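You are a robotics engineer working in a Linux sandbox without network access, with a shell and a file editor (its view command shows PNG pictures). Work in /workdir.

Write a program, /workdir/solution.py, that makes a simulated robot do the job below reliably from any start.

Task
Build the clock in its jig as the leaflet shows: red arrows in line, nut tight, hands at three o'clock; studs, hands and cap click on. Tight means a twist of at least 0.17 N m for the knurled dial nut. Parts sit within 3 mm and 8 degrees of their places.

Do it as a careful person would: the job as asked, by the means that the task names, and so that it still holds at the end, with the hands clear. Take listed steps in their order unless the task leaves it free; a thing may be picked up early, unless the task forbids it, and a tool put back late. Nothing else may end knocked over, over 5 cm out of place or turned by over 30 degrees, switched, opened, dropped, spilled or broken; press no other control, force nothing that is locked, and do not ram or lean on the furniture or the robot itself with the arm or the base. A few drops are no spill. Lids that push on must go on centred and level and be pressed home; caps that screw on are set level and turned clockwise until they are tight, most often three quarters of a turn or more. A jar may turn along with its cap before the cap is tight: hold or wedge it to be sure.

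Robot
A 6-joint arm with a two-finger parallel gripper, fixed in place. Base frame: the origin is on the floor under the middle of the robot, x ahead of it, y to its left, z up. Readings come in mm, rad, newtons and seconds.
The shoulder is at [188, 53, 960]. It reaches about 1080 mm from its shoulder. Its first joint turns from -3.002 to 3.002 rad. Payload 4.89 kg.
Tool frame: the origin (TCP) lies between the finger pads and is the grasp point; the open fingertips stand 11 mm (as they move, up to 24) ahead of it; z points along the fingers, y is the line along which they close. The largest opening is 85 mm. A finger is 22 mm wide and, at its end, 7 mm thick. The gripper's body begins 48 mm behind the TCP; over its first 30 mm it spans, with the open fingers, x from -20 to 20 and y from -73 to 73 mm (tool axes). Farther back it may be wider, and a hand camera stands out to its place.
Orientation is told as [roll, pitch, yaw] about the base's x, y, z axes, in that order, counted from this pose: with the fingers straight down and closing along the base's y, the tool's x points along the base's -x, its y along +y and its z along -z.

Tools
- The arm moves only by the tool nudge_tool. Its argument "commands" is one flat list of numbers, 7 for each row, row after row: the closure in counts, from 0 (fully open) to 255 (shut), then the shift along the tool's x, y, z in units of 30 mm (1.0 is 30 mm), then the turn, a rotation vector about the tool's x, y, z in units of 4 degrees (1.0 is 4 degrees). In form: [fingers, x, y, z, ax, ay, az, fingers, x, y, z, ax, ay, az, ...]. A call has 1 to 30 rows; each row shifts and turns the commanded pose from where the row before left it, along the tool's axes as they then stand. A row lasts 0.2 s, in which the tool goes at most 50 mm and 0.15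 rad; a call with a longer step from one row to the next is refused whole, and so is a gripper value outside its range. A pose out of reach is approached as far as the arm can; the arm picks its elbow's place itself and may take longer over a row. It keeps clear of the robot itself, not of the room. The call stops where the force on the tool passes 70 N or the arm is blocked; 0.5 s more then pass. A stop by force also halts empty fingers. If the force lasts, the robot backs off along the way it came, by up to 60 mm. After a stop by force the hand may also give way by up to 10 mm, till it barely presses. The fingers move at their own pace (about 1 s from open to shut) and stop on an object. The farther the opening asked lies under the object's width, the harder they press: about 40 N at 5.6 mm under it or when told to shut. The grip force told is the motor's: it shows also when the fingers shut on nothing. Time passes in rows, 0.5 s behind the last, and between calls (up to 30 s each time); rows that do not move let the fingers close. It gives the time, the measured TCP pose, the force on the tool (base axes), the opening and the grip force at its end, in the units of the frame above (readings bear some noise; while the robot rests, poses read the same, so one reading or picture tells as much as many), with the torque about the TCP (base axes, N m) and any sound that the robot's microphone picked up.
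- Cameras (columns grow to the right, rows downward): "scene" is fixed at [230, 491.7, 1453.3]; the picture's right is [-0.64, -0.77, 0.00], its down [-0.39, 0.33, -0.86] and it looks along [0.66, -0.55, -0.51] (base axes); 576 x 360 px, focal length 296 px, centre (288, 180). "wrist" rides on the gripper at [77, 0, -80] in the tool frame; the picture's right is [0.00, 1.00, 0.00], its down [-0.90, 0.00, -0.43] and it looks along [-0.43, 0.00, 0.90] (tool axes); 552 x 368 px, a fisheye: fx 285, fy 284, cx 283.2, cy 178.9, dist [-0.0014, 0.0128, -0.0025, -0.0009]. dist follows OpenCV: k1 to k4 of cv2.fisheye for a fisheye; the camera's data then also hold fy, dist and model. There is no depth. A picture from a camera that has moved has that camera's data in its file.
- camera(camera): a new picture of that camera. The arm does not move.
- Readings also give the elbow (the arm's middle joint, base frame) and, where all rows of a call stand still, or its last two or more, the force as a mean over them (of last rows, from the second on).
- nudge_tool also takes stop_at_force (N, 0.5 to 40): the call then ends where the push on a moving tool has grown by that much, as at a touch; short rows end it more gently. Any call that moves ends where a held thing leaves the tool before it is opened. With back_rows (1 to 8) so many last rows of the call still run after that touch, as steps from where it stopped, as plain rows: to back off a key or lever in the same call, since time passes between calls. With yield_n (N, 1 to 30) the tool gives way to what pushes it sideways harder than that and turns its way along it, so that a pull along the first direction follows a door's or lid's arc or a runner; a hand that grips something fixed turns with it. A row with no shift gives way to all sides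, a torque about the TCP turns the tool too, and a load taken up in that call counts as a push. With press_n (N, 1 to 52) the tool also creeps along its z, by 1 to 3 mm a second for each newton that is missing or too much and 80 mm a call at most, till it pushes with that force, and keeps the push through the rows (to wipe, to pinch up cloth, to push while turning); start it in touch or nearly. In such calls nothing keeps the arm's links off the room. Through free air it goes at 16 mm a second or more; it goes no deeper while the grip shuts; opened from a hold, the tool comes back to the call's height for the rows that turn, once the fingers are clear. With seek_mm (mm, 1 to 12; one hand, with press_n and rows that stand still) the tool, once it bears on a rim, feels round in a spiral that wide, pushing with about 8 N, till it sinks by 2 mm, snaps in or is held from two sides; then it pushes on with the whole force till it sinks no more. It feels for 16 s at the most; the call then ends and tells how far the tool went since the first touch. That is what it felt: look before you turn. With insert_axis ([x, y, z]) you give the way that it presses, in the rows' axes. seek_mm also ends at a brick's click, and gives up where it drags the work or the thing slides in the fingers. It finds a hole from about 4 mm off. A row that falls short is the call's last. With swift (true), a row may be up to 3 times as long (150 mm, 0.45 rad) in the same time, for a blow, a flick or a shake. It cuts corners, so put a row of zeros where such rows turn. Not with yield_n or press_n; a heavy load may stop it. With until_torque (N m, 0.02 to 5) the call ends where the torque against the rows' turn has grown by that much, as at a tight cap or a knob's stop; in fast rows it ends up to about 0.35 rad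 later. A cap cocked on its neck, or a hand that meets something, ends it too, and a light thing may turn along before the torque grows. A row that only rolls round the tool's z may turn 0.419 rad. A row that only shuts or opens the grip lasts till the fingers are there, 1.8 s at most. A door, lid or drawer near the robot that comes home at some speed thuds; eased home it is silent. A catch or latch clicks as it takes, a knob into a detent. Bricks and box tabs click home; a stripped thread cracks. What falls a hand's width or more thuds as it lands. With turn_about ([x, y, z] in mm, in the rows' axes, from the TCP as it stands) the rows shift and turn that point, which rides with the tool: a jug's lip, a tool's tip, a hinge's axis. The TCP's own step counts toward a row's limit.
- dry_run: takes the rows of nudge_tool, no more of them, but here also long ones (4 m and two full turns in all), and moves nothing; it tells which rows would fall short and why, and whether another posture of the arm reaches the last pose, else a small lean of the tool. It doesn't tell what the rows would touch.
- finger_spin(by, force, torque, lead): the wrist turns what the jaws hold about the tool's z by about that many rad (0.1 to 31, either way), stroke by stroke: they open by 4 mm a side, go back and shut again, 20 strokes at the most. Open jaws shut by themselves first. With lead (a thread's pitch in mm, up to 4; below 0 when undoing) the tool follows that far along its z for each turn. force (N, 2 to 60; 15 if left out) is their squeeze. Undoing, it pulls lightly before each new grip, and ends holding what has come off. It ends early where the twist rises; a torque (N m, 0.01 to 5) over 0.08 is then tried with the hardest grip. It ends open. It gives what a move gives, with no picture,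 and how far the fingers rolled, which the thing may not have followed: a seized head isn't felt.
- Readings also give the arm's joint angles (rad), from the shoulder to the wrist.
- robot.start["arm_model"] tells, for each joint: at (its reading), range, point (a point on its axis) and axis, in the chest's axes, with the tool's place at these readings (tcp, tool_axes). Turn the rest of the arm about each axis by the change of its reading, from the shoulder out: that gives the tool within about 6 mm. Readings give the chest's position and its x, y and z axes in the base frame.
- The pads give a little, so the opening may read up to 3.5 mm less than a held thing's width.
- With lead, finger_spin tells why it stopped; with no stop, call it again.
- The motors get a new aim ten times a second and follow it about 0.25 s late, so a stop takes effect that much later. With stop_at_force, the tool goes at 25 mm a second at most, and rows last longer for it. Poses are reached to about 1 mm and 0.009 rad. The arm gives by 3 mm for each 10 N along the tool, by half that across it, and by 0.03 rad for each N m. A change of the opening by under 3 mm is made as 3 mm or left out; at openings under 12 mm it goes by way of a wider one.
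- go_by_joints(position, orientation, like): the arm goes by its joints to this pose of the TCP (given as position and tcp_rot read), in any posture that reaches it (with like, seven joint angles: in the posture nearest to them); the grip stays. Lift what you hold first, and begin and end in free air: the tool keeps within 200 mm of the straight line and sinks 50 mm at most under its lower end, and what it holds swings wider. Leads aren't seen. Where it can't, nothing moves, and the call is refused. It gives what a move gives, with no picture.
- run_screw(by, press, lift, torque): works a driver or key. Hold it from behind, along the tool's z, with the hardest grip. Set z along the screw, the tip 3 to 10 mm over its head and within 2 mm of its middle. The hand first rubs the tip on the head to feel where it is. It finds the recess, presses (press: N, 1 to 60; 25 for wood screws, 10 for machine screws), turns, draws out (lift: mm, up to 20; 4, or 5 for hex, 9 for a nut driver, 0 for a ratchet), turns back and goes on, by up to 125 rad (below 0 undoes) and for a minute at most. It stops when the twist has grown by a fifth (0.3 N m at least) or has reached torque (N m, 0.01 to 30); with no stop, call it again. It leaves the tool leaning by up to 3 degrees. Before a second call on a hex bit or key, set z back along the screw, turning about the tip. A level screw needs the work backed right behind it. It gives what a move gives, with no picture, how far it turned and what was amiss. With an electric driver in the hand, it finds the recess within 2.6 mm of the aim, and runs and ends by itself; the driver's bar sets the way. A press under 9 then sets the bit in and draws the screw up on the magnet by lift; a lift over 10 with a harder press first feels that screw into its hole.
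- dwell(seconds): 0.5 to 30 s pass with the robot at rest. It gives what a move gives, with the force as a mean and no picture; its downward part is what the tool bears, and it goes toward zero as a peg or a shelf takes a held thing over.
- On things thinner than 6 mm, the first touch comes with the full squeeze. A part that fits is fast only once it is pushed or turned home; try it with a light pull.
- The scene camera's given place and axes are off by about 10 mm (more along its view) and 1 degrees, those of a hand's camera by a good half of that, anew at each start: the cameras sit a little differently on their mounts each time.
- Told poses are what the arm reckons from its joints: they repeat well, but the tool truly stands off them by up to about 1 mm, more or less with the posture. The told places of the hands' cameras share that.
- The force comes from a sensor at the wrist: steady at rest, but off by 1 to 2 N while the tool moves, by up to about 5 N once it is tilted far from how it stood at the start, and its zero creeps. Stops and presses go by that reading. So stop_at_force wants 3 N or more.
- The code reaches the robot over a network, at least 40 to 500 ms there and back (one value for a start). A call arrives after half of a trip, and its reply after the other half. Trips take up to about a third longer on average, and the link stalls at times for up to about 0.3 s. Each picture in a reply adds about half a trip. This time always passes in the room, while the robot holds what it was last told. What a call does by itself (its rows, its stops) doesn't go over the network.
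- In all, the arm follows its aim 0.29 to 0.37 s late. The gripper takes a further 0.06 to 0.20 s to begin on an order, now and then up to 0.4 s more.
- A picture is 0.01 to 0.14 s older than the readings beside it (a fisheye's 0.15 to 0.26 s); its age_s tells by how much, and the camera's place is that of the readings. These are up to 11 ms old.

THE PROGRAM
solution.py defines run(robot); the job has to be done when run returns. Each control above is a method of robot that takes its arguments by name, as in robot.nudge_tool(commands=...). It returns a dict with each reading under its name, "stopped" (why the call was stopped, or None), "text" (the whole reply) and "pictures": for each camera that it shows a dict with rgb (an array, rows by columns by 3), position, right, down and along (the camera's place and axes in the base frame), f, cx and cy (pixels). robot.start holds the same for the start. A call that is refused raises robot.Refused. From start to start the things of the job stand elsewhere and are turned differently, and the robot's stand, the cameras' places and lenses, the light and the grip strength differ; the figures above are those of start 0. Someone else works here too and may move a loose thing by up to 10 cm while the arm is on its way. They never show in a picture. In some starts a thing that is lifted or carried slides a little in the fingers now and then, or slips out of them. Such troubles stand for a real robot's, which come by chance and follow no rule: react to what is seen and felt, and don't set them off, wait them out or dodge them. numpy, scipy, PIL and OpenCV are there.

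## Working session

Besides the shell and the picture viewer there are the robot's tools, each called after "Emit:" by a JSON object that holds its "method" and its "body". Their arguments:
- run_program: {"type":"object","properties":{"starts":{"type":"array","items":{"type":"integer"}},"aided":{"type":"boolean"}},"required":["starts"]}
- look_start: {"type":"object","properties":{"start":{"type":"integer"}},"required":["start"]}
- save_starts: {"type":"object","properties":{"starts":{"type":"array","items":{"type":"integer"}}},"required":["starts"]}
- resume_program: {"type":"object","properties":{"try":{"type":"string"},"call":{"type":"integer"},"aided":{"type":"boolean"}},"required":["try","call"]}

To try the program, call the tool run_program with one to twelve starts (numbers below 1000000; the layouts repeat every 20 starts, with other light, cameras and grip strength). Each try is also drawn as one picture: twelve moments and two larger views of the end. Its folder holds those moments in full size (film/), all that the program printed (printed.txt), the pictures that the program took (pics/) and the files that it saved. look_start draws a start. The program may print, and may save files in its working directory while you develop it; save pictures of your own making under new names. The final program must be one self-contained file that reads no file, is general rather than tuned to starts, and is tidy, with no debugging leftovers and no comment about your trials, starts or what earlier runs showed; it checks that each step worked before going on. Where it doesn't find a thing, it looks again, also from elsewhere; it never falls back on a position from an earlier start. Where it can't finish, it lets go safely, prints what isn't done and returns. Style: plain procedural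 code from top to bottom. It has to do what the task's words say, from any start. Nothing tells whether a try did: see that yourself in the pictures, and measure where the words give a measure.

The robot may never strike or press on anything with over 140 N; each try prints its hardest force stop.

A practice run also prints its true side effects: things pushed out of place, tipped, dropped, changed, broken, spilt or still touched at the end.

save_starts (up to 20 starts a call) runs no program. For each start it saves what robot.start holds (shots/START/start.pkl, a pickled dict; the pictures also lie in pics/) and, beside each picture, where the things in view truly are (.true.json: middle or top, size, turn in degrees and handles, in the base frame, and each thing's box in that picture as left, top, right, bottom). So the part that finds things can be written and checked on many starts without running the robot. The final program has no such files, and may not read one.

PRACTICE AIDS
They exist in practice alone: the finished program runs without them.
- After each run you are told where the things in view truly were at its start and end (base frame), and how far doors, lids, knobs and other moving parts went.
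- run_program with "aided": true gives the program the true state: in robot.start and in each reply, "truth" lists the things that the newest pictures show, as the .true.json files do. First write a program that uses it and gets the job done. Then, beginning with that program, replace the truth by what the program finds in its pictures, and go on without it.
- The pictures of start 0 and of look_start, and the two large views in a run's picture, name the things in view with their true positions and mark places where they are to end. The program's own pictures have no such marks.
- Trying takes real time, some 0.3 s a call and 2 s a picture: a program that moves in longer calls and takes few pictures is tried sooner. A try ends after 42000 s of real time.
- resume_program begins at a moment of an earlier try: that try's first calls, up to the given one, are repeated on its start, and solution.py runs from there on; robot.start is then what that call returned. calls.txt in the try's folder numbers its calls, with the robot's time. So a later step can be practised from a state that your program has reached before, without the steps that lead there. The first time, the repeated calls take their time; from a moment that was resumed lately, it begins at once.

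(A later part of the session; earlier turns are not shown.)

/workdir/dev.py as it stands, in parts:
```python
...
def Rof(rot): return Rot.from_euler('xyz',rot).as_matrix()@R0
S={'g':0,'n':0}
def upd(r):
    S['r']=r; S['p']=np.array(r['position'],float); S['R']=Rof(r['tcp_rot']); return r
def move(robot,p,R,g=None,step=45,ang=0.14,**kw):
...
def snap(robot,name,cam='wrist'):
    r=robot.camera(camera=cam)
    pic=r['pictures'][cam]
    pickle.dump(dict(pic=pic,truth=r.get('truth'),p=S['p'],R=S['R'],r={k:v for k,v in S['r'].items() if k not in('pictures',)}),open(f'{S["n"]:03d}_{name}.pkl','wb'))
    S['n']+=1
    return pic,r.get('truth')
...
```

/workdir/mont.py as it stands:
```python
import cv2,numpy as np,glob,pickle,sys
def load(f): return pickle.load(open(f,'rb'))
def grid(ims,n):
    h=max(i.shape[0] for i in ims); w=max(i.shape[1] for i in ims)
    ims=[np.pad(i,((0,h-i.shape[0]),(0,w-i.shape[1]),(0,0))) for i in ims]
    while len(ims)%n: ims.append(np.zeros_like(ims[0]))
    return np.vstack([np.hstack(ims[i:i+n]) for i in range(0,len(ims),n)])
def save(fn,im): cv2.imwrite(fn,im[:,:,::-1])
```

View /workdir/v/a.png

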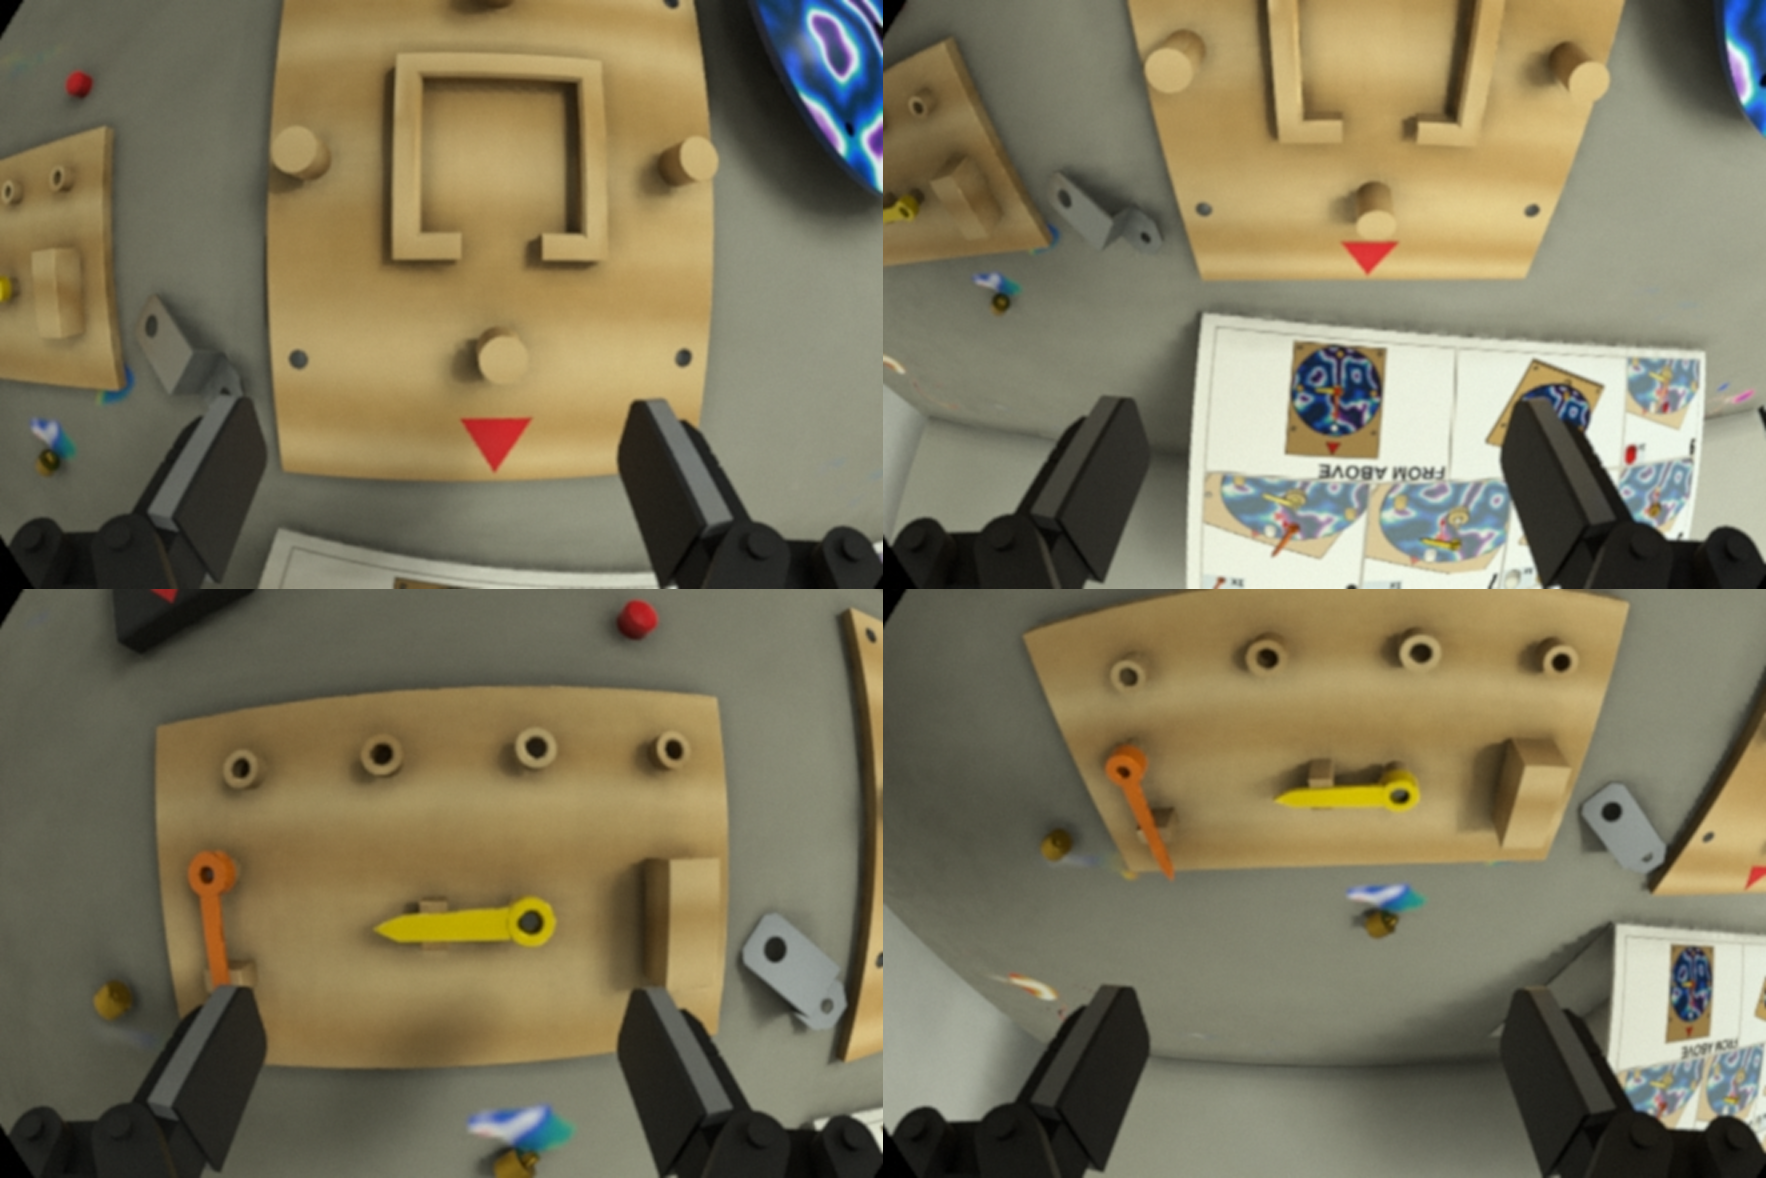

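View /workdir/v/b.png

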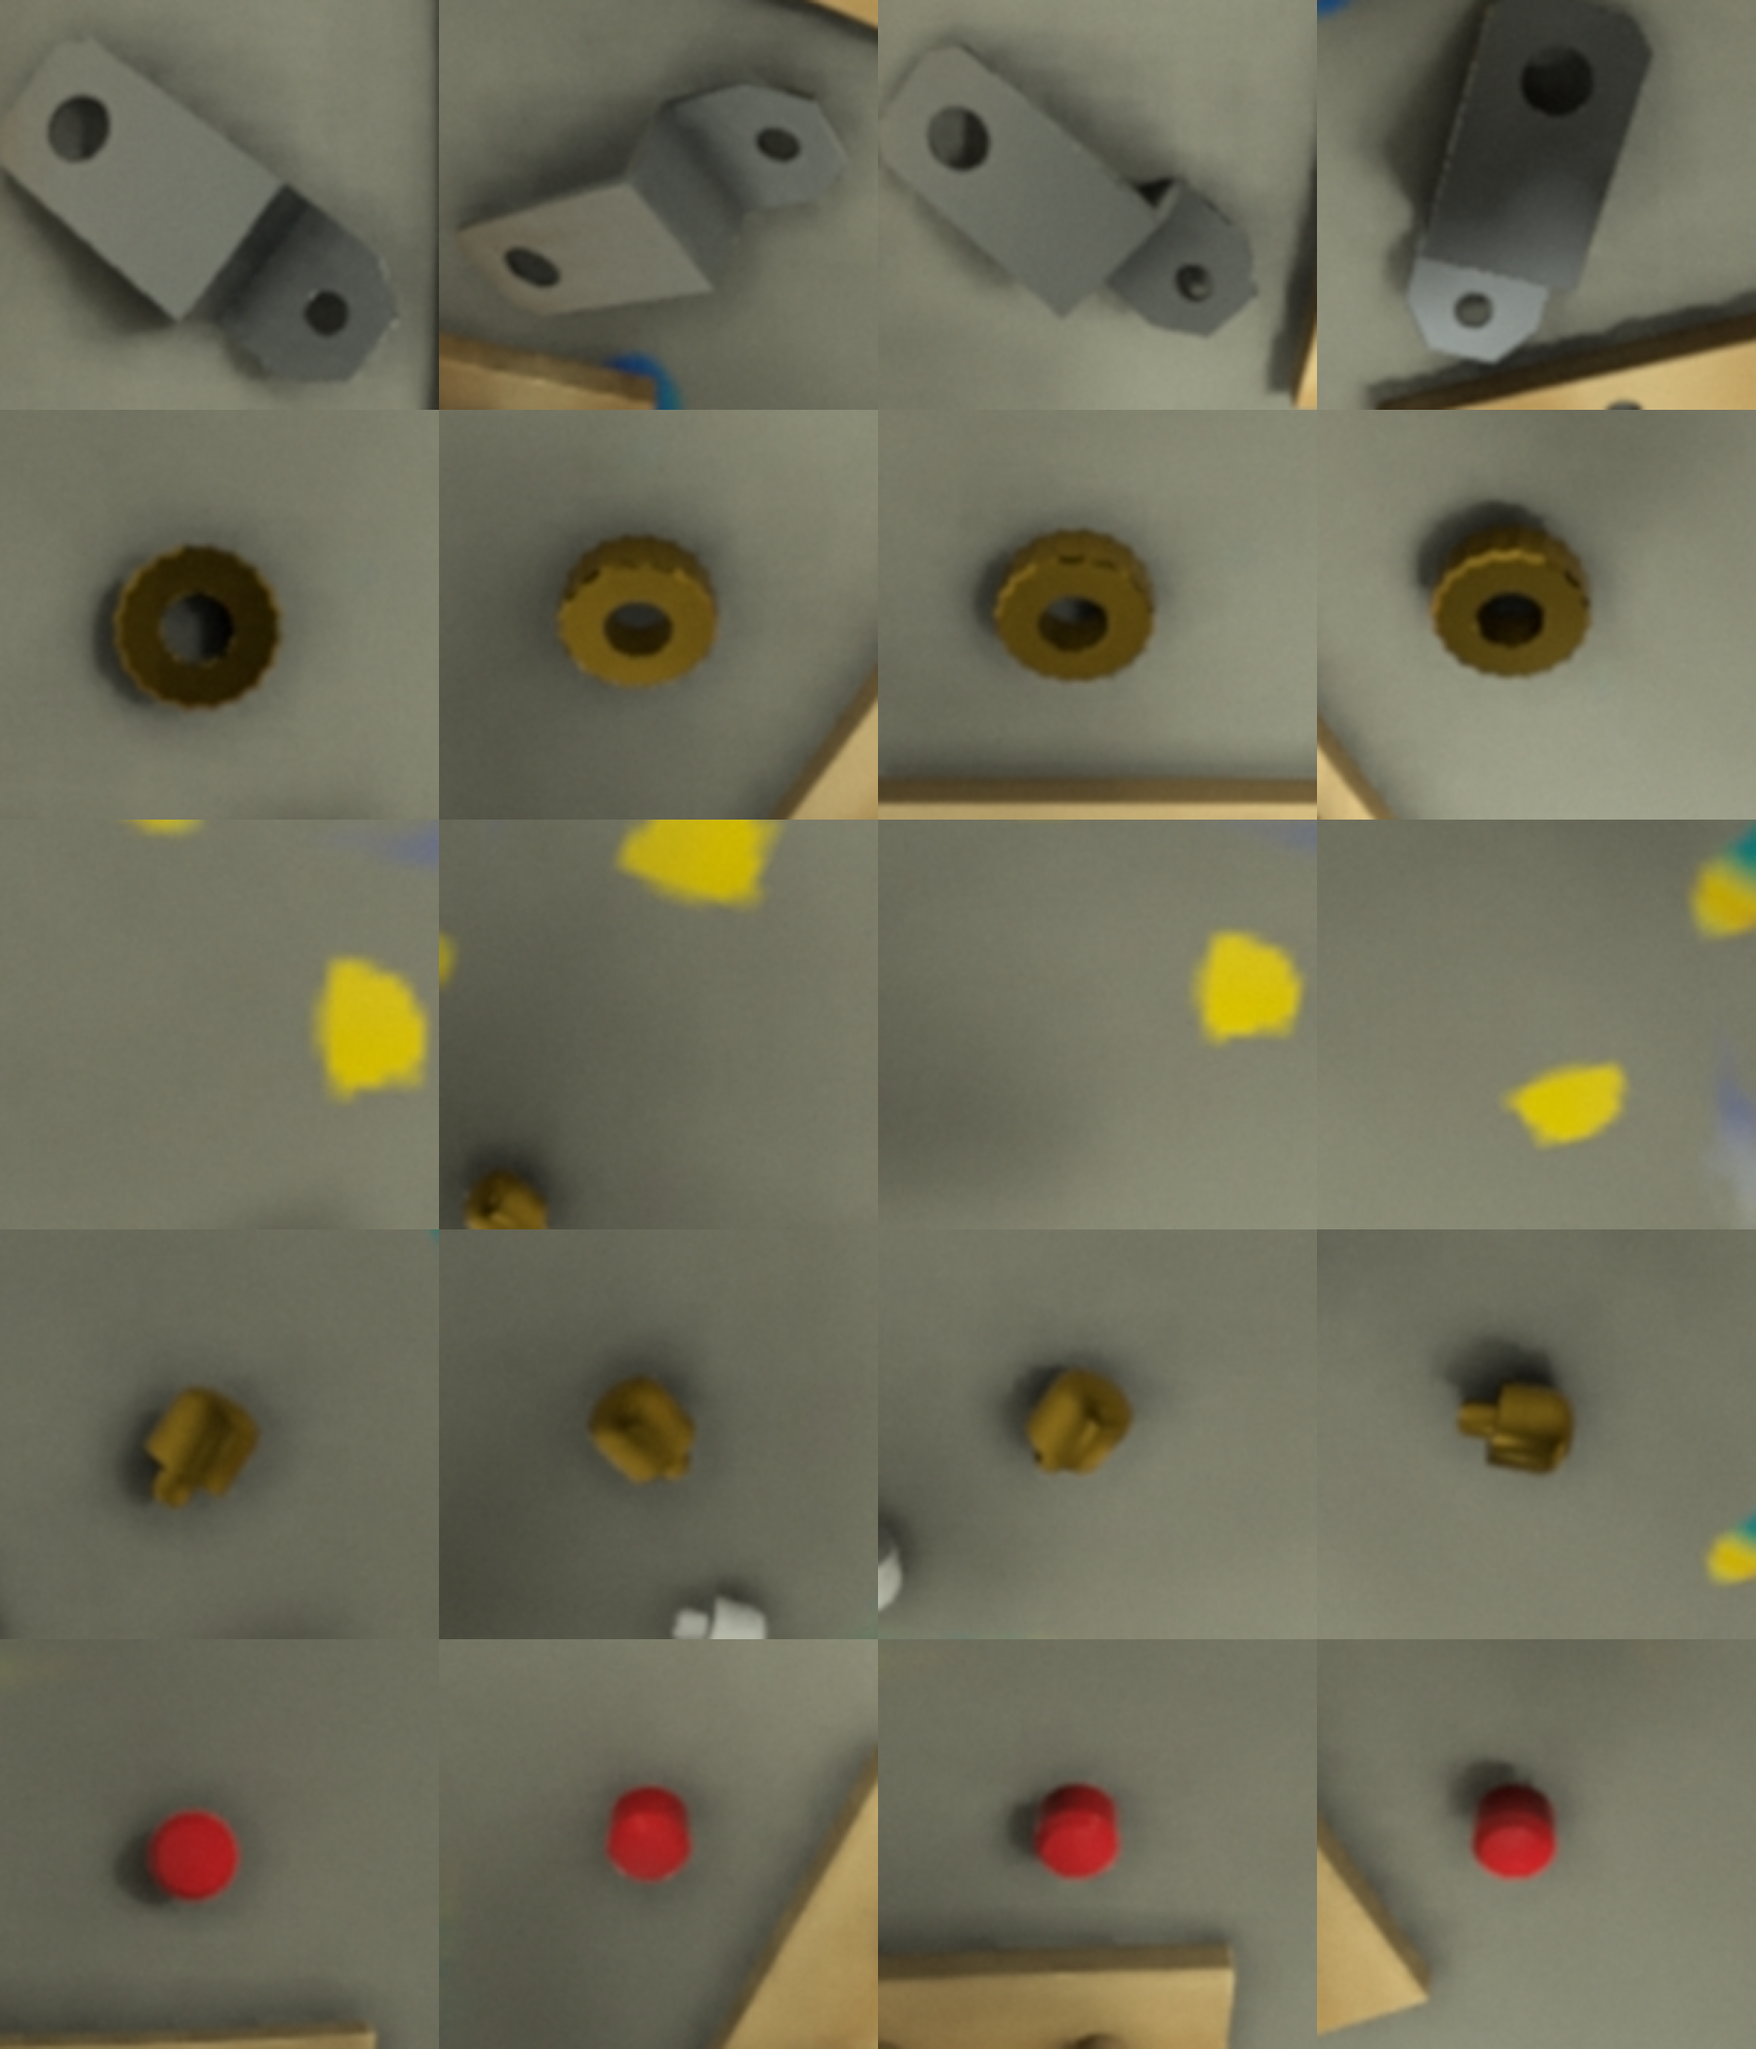

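```bash
cd /workdir; python -c "
from mont import *
fs=sorted(glob.glob('runs/003_start10/*.pkl'))
D=[load(f) for f in fs]
last=None
for f,d in zip(fs,D):
    for t in d['truth']:
        if t['name']=='twelve stud' and t!=last: print(f,d['r']['time'],d['p'],t); last=t
ims=[d['pic']['rgb'] for d in D]
z=lambda im,s:cv2.resize(im,None,fx=s,fy=s,interpolation=cv2.INTER_CUBIC)
def crop(i,k):
    cy=179 if k%4==0 else 110
    return z(i[cy-100:cy+100,283-110:283+110],2)
save('v/b.png',grid([crop(ims[11+k],k) for k in [0,1,2,3,24,25,26,27,28,29,30,31]],4))
save('v/a.png',grid([z(ims[11+k],1.5) for k in [32,33]],2))
"

```

```text
runs/003_start10/000_over.pkl 1.9 [ 520.  -170.1  899.9] {'name': 'twelve stud', 'centre': [424.0, -325.0, 747.0], 'size': [14.0, 14.0, 18.0], 'yaw': -114.0, 'tilt': 90, 'foot_top_z': [740.0, 754.0]}
runs/003_start10/023_tw.pkl 118.5 [ 456.6 -324.6  784.7] {'name': 'twelve stud', 'centre': [444.0, -419.0, 747.0], 'size': [14.0, 14.0, 18.0], 'yaw': -91.0, 'tilt': 90, 'foot_top_z': [739.0, 755.0]}
```

View /workdir/v/b.png

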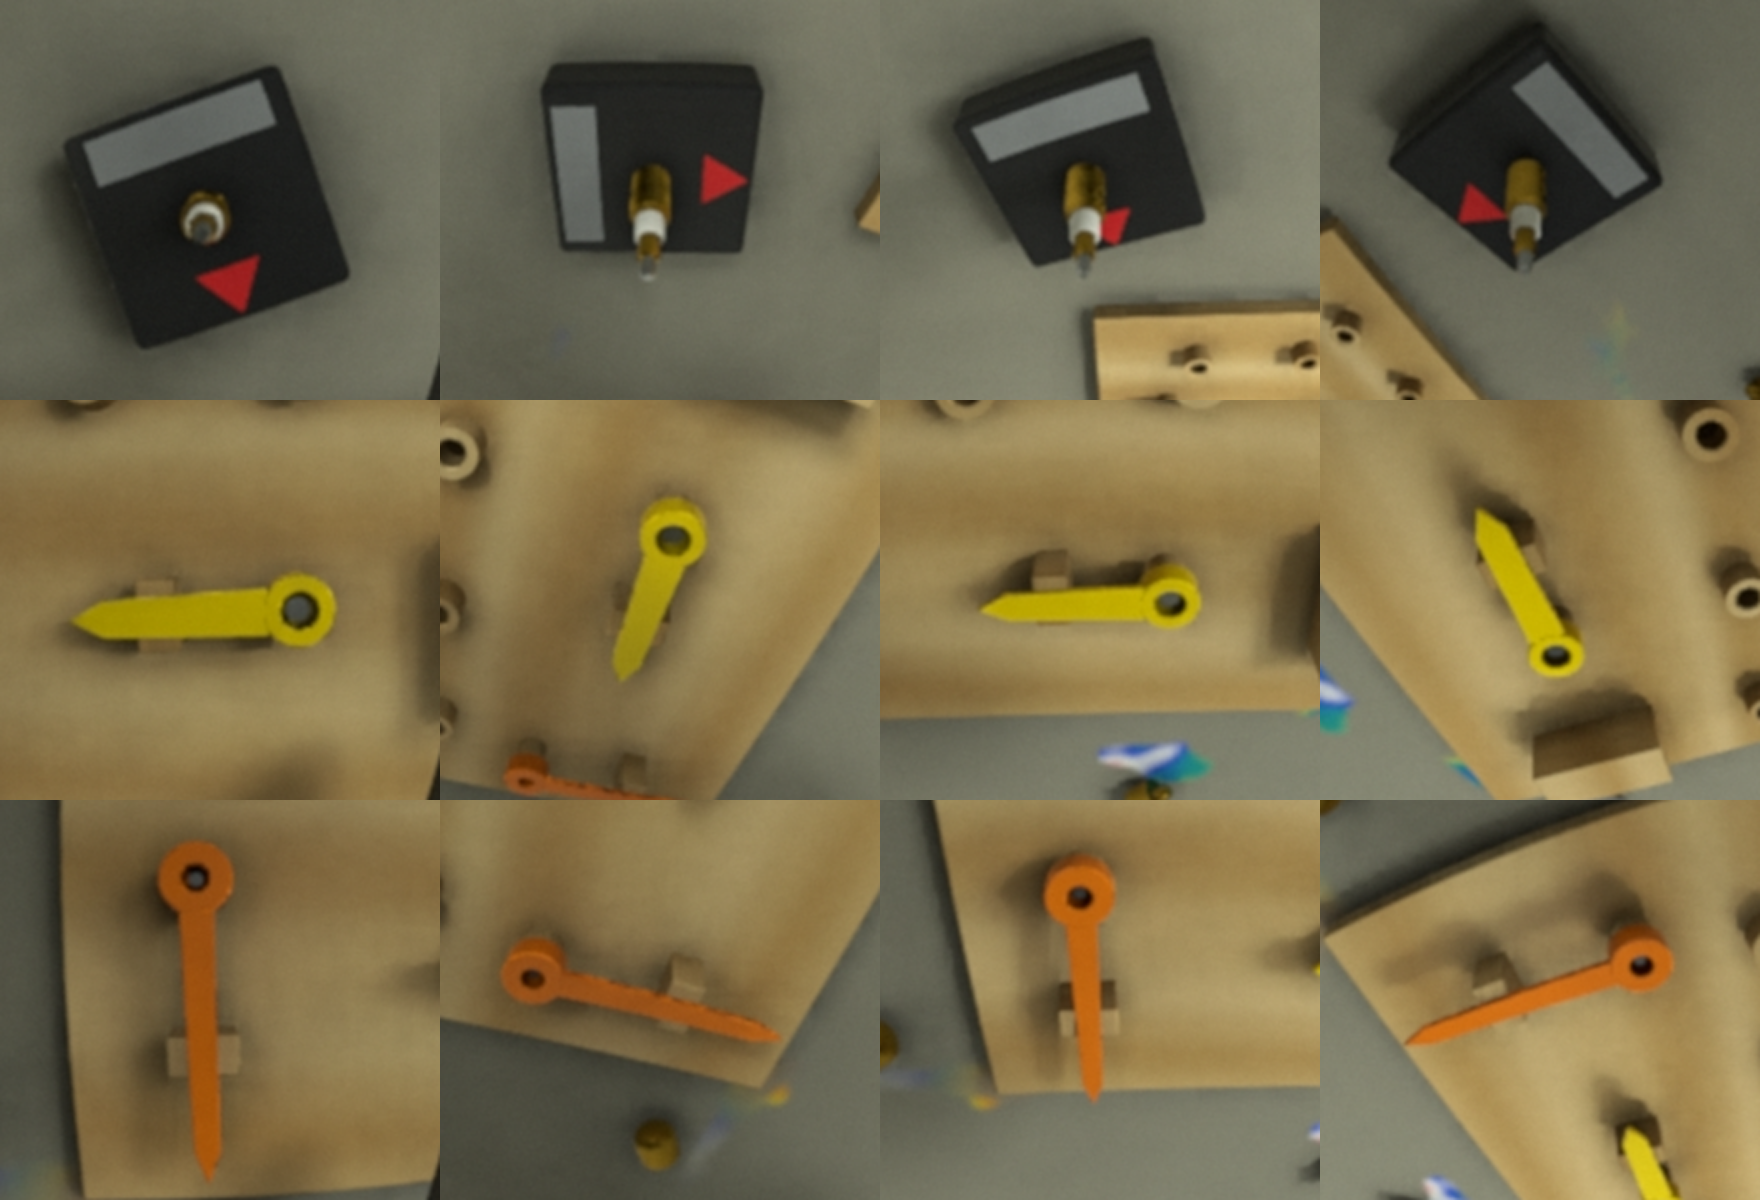

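View /workdir/v/a.png

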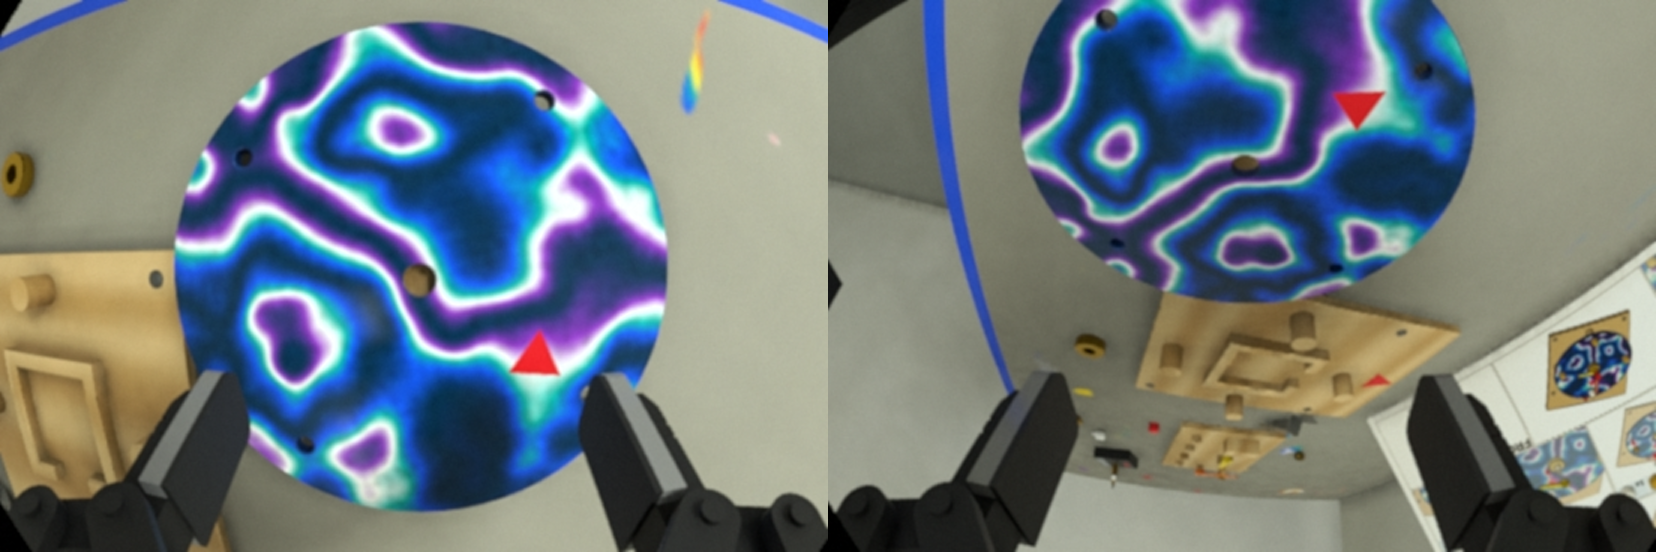

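```bash
cd /workdir; cat > solution.py <<'EOF'
import sys; sys.path.insert(0,'/workdir')
from dev import *
def run(robot):
    upd(robot.start)
    move(robot,[*S['p'][:2],1040],Rof([0,0,0]))
    for x,y in [(480,150),(480,-150),(480,-450),(680,-500),(680,-250),(680,0)]:
        move(robot,[x,y,1040],Rof([0,0,0])); pic,tr=snap(robot,'over')
EOF
```

```text
(no output)
```

Emit:
{"method": "run_program", "body": {"starts": [20,21,22,23,24,25,26,27,28,29], "aided": true}}

```text
start 20: the program ran to its end; ended at 22 s after 13 calls; force stops 0; side effects: none; picture: runs/004_start20/film.png
truly, at the start (base frame, mm): clock movement middle [561.0, -322.0, 768.0], turned -19.0 degrees; clock hanger middle [564.0, -187.0, 745.0], turned 133.0 degrees; poured dial middle [635.0, 55.0, 771.0], turned -40.0 degrees; knurled dial nut middle [658.0, -465.0, 744.0], turned 8.0 degrees; twelve stud middle [716.0, -192.0, 755.0], turned -138.0 degrees; hour stud middle [838.0, -597.0, 747.0], turned 72.0 degrees; hour stud middle [615.0, -433.0, 747.0], turned 71.0 degrees; short hour hand middle [779.0, -451.0, 759.0], turned -95.0 degrees; long minute hand middle [782.0, -528.0, 759.0], turned -95.0 degrees; centre cap middle [697.0, -324.0, 745.0], turned -40.0 degrees
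truly, at the end (base frame, mm): clock movement middle [561.0, -322.0, 768.0], turned -19.0 degrees; clock hanger middle [564.0, -187.0, 745.0], turned 133.0 degrees; poured dial middle [635.0, 55.0, 771.0], turned -40.0 degrees; knurled dial nut middle [658.0, -465.0, 744.0], turned 8.0 degrees; twelve stud middle [716.0, -192.0, 755.0], turned -138.0 degrees; hour stud middle [838.0, -597.0, 747.0], turned 72.0 degrees; hour stud middle [615.0, -433.0, 747.0], turned 71.0 degrees; hour stud middle [662.0, -592.0, 747.0], turned 128.0 degrees; short hour hand middle [779.0, -451.0, 759.0], turned -95.0 degrees; long minute hand middle [782.0, -528.0, 759.0], turned -95.0 degrees; centre cap middle [697.0, -324.0, 745.0], turned -40.0 degrees; dial rest middle [635.0, 55.0, 754.0], turned -65.0 degrees

start 21: the program ran to its end; ended at 23 s after 13 calls; force stops 0; side effects: none; picture: runs/004_start21/film.png
truly, at the start (base frame, mm): clock movement middle [760.0, -593.0, 768.0], turned -70.0 degrees; clock hanger middle [541.0, -78.0, 745.0], turned -89.0 degrees; poured dial middle [607.0, 122.0, 771.0], turned -35.0 degrees; knurled dial nut middle [485.0, -372.0, 744.0], turned -44.0 degrees; twelve stud middle [596.0, -408.0, 747.0], turned -139.0 degrees; hour stud middle [805.0, -453.0, 747.0], turned 22.0 degrees; hour stud middle [575.0, -354.0, 747.0], turned 137.0 degrees; short hour hand middle [711.0, -385.0, 759.0], turned -89.0 degrees; long minute hand middle [721.0, -461.0, 759.0], turned -89.0 degrees; centre cap middle [796.0, -331.0, 745.0], turned -49.0 degrees
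truly, at the end (base frame, mm): clock movement middle [760.0, -593.0, 768.0], turned -70.0 degrees; clock hanger middle [541.0, -78.0, 745.0], turned -89.0 degrees; poured dial middle [607.0, 122.0, 771.0], turned -35.0 degrees; knurled dial nut middle [485.0, -372.0, 744.0], turned -44.0 degrees; twelve stud middle [596.0, -408.0, 747.0], turned -139.0 degrees; hour stud middle [705.0, -100.0, 755.0], turned -102.0 degrees; hour stud middle [805.0, -453.0, 747.0], turned 22.0 degrees; hour stud middle [575.0, -354.0, 747.0], turned 137.0 degrees; short hour hand middle [711.0, -385.0, 759.0], turned -89.0 degrees; long minute hand middle [721.0, -461.0, 759.0], turned -89.0 degrees; centre cap middle [796.0, -331.0, 745.0], turned -49.0 degrees; dial rest middle [607.0, 122.0, 754.0], turned -60.0 degrees; clock leaflet middle [976.0, -102.0, 873.0], turned -86.0 degrees

start 22: the program ran to its end; ended at 18 s after 13 calls; force stops 0; side effects: none; picture: runs/004_start22/film.png
truly, at the start (base frame, mm): clock movement middle [415.0, -221.0, 768.0], turned 162.0 degrees; clock hanger middle [454.0, -463.0, 745.0], turned 25.0 degrees; poured dial middle [514.0, 147.0, 771.0], turned -78.0 degrees; knurled dial nut middle [398.0, -431.0, 744.0], turned 0.0 degrees; hour stud middle [546.0, -451.0, 755.0], turned 39.0 degrees; hour stud middle [688.0, -450.0, 747.0], turned 38.0 degrees; short hour hand middle [598.0, -447.0, 759.0], turned -90.0 degrees; long minute hand middle [607.0, -523.0, 759.0], turned -90.0 degrees; centre cap middle [455.0, -366.0, 745.0], turned 20.0 degrees; clock parts board middle [588.0, -453.0, 753.0], turned -90.0 degrees
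truly, at the end (base frame, mm): clock movement middle [415.0, -221.0, 768.0], turned 162.0 degrees; clock hanger middle [454.0, -463.0, 745.0], turned 25.0 degrees; poured dial middle [514.0, 147.0, 771.0], turned -78.0 degrees; knurled dial nut middle [398.0, -431.0, 744.0], turned 0.0 degrees; twelve stud middle [610.0, -237.0, 755.0], turned -26.0 degrees; hour stud middle [546.0, -451.0, 755.0], turned 39.0 degrees; hour stud middle [623.0, -281.0, 747.0], turned 150.0 degrees; hour stud middle [688.0, -450.0, 747.0], turned 38.0 degrees; short hour hand middle [598.0, -447.0, 759.0], turned -90.0 degrees; long minute hand middle [607.0, -523.0, 759.0], turned -90.0 degrees; centre cap middle [455.0, -366.0, 745.0], turned 20.0 degrees; clock leaflet middle [814.0, -132.0, 873.0], turned -93.0 degrees; dial rest middle [514.0, 147.0, 754.0], turned -103.0 degrees

start 23: the program ran to its end; ended at 15 s after 13 calls; force stops 0; side effects: none; picture: runs/004_start23/film.png
truly, at the start (base frame, mm): clock movement middle [610.0, -612.0, 768.0], turned 122.0 degrees; clock hanger middle [846.0, -298.0, 745.0], turned -26.0 degrees; poured dial middle [750.0, 60.0, 771.0], turned -30.0 degrees; knurled dial nut middle [647.0, -378.0, 744.0], turned -80.0 degrees; twelve stud middle [823.0, -371.0, 747.0], turned 134.0 degrees; hour stud middle [601.0, -166.0, 747.0], turned -52.0 degrees; hour stud middle [691.0, -641.0, 747.0], turned -17.0 degrees; hour stud middle [644.0, -473.0, 747.0], turned -130.0 degrees; short hour hand middle [815.0, -507.0, 759.0], turned -81.0 degrees; long minute hand middle [835.0, -581.0, 759.0], turned -81.0 degrees; centre cap middle [579.0, -376.0, 746.0], turned 46.0 degrees
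truly, at the end (base frame, mm): clock movement middle [610.0, -612.0, 768.0], turned 122.0 degrees; clock hanger middle [846.0, -298.0, 745.0], turned -26.0 degrees; poured dial middle [750.0, 60.0, 771.0], turned -30.0 degrees; knurled dial nut middle [647.0, -378.0, 744.0], turned -80.0 degrees; twelve stud middle [823.0, -371.0, 747.0], turned 134.0 degrees; hour stud middle [601.0, -166.0, 747.0], turned -52.0 degrees; hour stud middle [691.0, -641.0, 747.0], turned -17.0 degrees; hour stud middle [644.0, -473.0, 747.0], turned -130.0 degrees; short hour hand middle [815.0, -507.0, 759.0], turned -81.0 degrees; long minute hand middle [835.0, -581.0, 759.0], turned -81.0 degrees; centre cap middle [579.0, -376.0, 746.0], turned 46.0 degrees

start 24: the program ran to its end; ended at 17 s after 13 calls; force stops 0; side effects: none; picture: runs/004_start24/film.png
truly, at the start (base frame, mm): clock movement middle [511.0, -461.0, 768.0], turned 24.0 degrees; clock hanger middle [571.0, -373.0, 745.0], turned 47.0 degrees; poured dial middle [611.0, 129.0, 771.0], turned -77.0 degrees; knurled dial nut middle [765.0, -262.0, 744.0], turned -157.0 degrees; twelve stud middle [740.0, -542.0, 747.0], turned -178.0 degrees; hour stud middle [610.0, -307.0, 747.0], turned 100.0 degrees; hour stud middle [518.0, -270.0, 747.0], turned -112.0 degrees; hour stud middle [648.0, -499.0, 747.0], turned -24.0 degrees; long minute hand middle [768.0, -471.0, 759.0], turned -79.0 degrees; centre cap middle [564.0, -307.0, 745.0], turned -155.0 degrees; clock parts board middle [737.0, -406.0, 753.0], turned -79.0 degrees; clock leaflet middle [975.0, -178.0, 873.0], turned -87.0 degrees
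truly, at the end (base frame, mm): clock movement middle [511.0, -461.0, 768.0], turned 24.0 degrees; clock hanger middle [571.0, -373.0, 745.0], turned 47.0 degrees; poured dial middle [611.0, 129.0, 771.0], turned -77.0 degrees; knurled dial nut middle [765.0, -262.0, 744.0], turned -157.0 degrees; twelve stud middle [740.0, -542.0, 747.0], turned -178.0 degrees; hour stud middle [610.0, -307.0, 747.0], turned 100.0 degrees; hour stud middle [518.0, -270.0, 747.0], turned -112.0 degrees; hour stud middle [648.0, -499.0, 747.0], turned -24.0 degrees; short hour hand middle [745.0, -398.0, 759.0], turned -79.0 degrees; long minute hand middle [768.0, -471.0, 759.0], turned -79.0 degrees; centre cap middle [564.0, -307.0, 745.0], turned -155.0 degrees; dial rest middle [611.0, 129.0, 754.0], turned -102.0 degrees; clock leaflet middle [975.0, -178.0, 873.0], turned -87.0 degrees

start 25: the program ran to its end; ended at 15 s after 13 calls; force stops 0; side effects: none; picture: runs/004_start25/film.png
truly, at the start (base frame, mm): clock movement middle [767.0, -68.0, 768.0], turned 96.0 degrees; clock hanger middle [467.0, -305.0, 749.0], turned -166.0 degrees; poured dial middle [483.0, 153.0, 771.0], turned -52.0 degrees; knurled dial nut middle [447.0, -321.0, 744.0], turned 38.0 degrees; twelve stud middle [620.0, -492.0, 747.0], turned 85.0 degrees; hour stud middle [649.0, 73.0, 747.0], turned 43.0 degrees; hour stud middle [726.0, -469.0, 747.0], turned -159.0 degrees; hour stud middle [471.0, -412.0, 747.0], turned -159.0 degrees; short hour hand middle [626.0, -315.0, 759.0], turned -119.0 degrees; long minute hand middle [596.0, -386.0, 759.0], turned -119.0 degrees; centre cap middle [418.0, -70.0, 745.0], turned -95.0 degrees; dial rest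 middle [483.0, 153.0, 754.0], turned -77.0 degrees; clock leaflet middle [912.0, -40.0, 873.0], turned -91.0 degrees; clock parts board middle [614.0, -316.0, 753.0], turned -119.0 degrees
truly, at the end (base frame, mm): clock movement middle [767.0, -68.0, 768.0], turned 96.0 degrees; clock hanger middle [467.0, -305.0, 749.0], turned -166.0 degrees; poured dial middle [483.0, 153.0, 771.0], turned -52.0 degrees; knurled dial nut middle [447.0, -321.0, 744.0], turned 38.0 degrees; twelve stud middle [620.0, -492.0, 747.0], turned 85.0 degrees; hour stud middle [649.0, 73.0, 747.0], turned 43.0 degrees; hour stud middle [726.0, -469.0, 747.0], turned -159.0 degrees; hour stud middle [471.0, -412.0, 747.0], turned -159.0 degrees; short hour hand middle [626.0, -315.0, 759.0], turned -119.0 degrees; long minute hand middle [596.0, -386.0, 759.0], turned -119.0 degrees; centre cap middle [418.0, -70.0, 745.0], turned -95.0 degrees; clock leaflet middle [912.0, -40.0, 873.0], turned -91.0 degrees; dial rest middle [483.0, 153.0, 754.0], turned -77.0 degrees; clock parts board middle [614.0, -316.0, 753.0], turned -119.0 degrees

start 26: the program ran to its end; ended at 18 s after 13 calls; force stops 0; side effects: none; picture: runs/004_start26/film.png
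truly, at the start (base frame, mm): clock movement middle [796.0, -300.0, 768.0], turned -67.0 degrees; clock hanger middle [839.0, -387.0, 753.0], turned -174.0 degrees; poured dial middle [685.0, 58.0, 771.0], turned -81.0 degrees; knurled dial nut middle [603.0, -209.0, 744.0], turned -109.0 degrees; twelve stud middle [828.0, -123.0, 755.0], turned 177.0 degrees; hour stud middle [836.0, -172.0, 755.0], turned 147.0 degrees; hour stud middle [744.0, -103.0, 755.0], turned 145.0 degrees; hour stud middle [733.0, -310.0, 747.0], turned 127.0 degrees; short hour hand middle [799.0, -452.0, 759.0], turned -91.0 degrees; long minute hand middle [806.0, -529.0, 759.0], turned -91.0 degrees; centre cap middle [632.0, -314.0, 746.0], turned -31.0 degrees
truly, at the end (base frame, mm): clock movement middle [796.0, -300.0, 768.0], turned -67.0 degrees; clock hanger middle [839.0, -387.0, 753.0], turned -174.0 degrees; poured dial middle [685.0, 58.0, 771.0], turned -81.0 degrees; knurled dial nut middle [603.0, -209.0, 744.0], turned -109.0 degrees; twelve stud middle [828.0, -123.0, 755.0], turned 177.0 degrees; hour stud middle [836.0, -172.0, 755.0], turned 147.0 degrees; hour stud middle [744.0, -103.0, 755.0], turned 145.0 degrees; hour stud middle [733.0, -310.0, 747.0], turned 127.0 degrees; short hour hand middle [799.0, -452.0, 759.0], turned -91.0 degrees; long minute hand middle [806.0, -529.0, 759.0], turned -91.0 degrees; centre cap middle [632.0, -314.0, 746.0], turned -31.0 degrees

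start 27: the program ran to its end; ended at 18 s after 13 calls; force stops 0; side effects: none; picture: runs/004_start27/film.png
truly, at the start (base frame, mm): clock movement middle [654.0, -523.0, 768.0], turned 28.0 degrees; clock hanger middle [699.0, -126.0, 760.0], turned 7.0 degrees; poured dial middle [716.0, 87.0, 771.0], turned -84.0 degrees; knurled dial nut middle [653.0, -328.0, 744.0], turned -168.0 degrees; twelve stud middle [721.0, -355.0, 747.0], turned 148.0 degrees; hour stud middle [676.0, -319.0, 747.0], turned 127.0 degrees; short hour hand middle [803.0, -506.0, 759.0], turned -74.0 degrees; long minute hand middle [832.0, -577.0, 759.0], turned -74.0 degrees; centre cap middle [516.0, -531.0, 745.0], turned 12.0 degrees
truly, at the end (base frame, mm): clock movement middle [654.0, -523.0, 768.0], turned 28.0 degrees; clock hanger middle [699.0, -126.0, 760.0], turned 7.0 degrees; poured dial middle [716.0, 87.0, 771.0], turned -84.0 degrees; knurled dial nut middle [653.0, -328.0, 744.0], turned -168.0 degrees; twelve stud middle [721.0, -355.0, 747.0], turned 148.0 degrees; hour stud middle [793.0, -216.0, 755.0], turned -122.0 degrees; hour stud middle [658.0, -212.0, 755.0], turned 123.0 degrees; hour stud middle [676.0, -319.0, 747.0], turned 127.0 degrees; short hour hand middle [803.0, -506.0, 759.0], turned -74.0 degrees; long minute hand middle [832.0, -577.0, 759.0], turned -74.0 degrees; centre cap middle [516.0, -531.0, 745.0], turned 12.0 degrees

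start 28: the program ran to its end; ended at 14 s after 13 calls; force stops 0; side effects: none; picture: runs/004_start28/film.png
truly, at the start (base frame, mm): clock movement middle [557.0, -129.0, 768.0], turned 141.0 degrees; clock hanger middle [619.0, -400.0, 745.0], turned -24.0 degrees; poured dial middle [704.0, 254.0, 771.0], turned -40.0 degrees; knurled dial nut middle [576.0, -291.0, 744.0], turned 99.0 degrees; twelve stud middle [673.0, -316.0, 747.0], turned -133.0 degrees; hour stud middle [516.0, -242.0, 747.0], turned -174.0 degrees; hour stud middle [659.0, -88.0, 755.0], turned 157.0 degrees; hour stud middle [594.0, -309.0, 747.0], turned -42.0 degrees; short hour hand middle [820.0, -363.0, 759.0], turned -106.0 degrees; long minute hand middle [808.0, -439.0, 759.0], turned -106.0 degrees; centre cap middle [748.0, -188.0, 746.0], turned -178.0 degrees
truly, at the end (base frame, mm): clock movement middle [557.0, -129.0, 768.0], turned 141.0 degrees; clock hanger middle [619.0, -400.0, 745.0], turned -24.0 degrees; poured dial middle [704.0, 254.0, 771.0], turned -40.0 degrees; knurled dial nut middle [576.0, -291.0, 744.0], turned 99.0 degrees; twelve stud middle [673.0, -316.0, 747.0], turned -133.0 degrees; hour stud middle [516.0, -242.0, 747.0], turned -174.0 degrees; hour stud middle [659.0, -88.0, 755.0], turned 157.0 degrees; hour stud middle [594.0, -309.0, 747.0], turned -42.0 degrees; short hour hand middle [820.0, -363.0, 759.0], turned -106.0 degrees; long minute hand middle [808.0, -439.0, 759.0], turned -106.0 degrees; centre cap middle [748.0, -188.0, 746.0], turned -178.0 degrees; clock leaflet middle [996.0, -9.0, 873.0], turned -89.0 degrees

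start 29: the program ran to its end; ended at 16 s after 13 calls; force stops 0; side effects: none; picture: runs/004_start29/film.png
truly, at the start (base frame, mm): clock movement middle [604.0, -450.0, 768.0], turned 92.0 degrees; clock hanger middle [601.0, -220.0, 745.0], turned -131.0 degrees; poured dial middle [650.0, 39.0, 771.0], turned -55.0 degrees; knurled dial nut middle [693.0, -330.0, 744.0], turned 173.0 degrees; twelve stud middle [636.0, -528.0, 747.0], turned 68.0 degrees; hour stud middle [643.0, -367.0, 747.0], turned 38.0 degrees; hour stud middle [584.0, -318.0, 747.0], turned -42.0 degrees; short hour hand middle [817.0, -425.0, 759.0], turned -82.0 degrees; long minute hand middle [836.0, -499.0, 759.0], turned -82.0 degrees; centre cap middle [705.0, -470.0, 746.0], turned 170.0 degrees
truly, at the end (base frame, mm): clock movement middle [604.0, -450.0, 768.0], turned 92.0 degrees; clock hanger middle [601.0, -220.0, 745.0], turned -131.0 degrees; poured dial middle [650.0, 39.0, 771.0], turned -55.0 degrees; knurled dial nut middle [693.0, -330.0, 744.0], turned 173.0 degrees; twelve stud middle [636.0, -528.0, 747.0], turned 68.0 degrees; hour stud middle [867.0, -156.0, 755.0], turned 96.0 degrees; hour stud middle [643.0, -367.0, 747.0], turned 38.0 degrees; hour stud middle [584.0, -318.0, 747.0], turned -42.0 degrees; short hour hand middle [817.0, -425.0, 759.0], turned -82.0 degrees; long minute hand middle [836.0, -499.0, 759.0], turned -82.0 degrees; centre cap middle [705.0, -470.0, 746.0], turned 170.0 degrees; dial rest middle [650.0, 39.0, 754.0], turned -80.0 degrees; clock leaflet middle [1051.0, -152.0, 873.0], turned -93.0 degrees
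```

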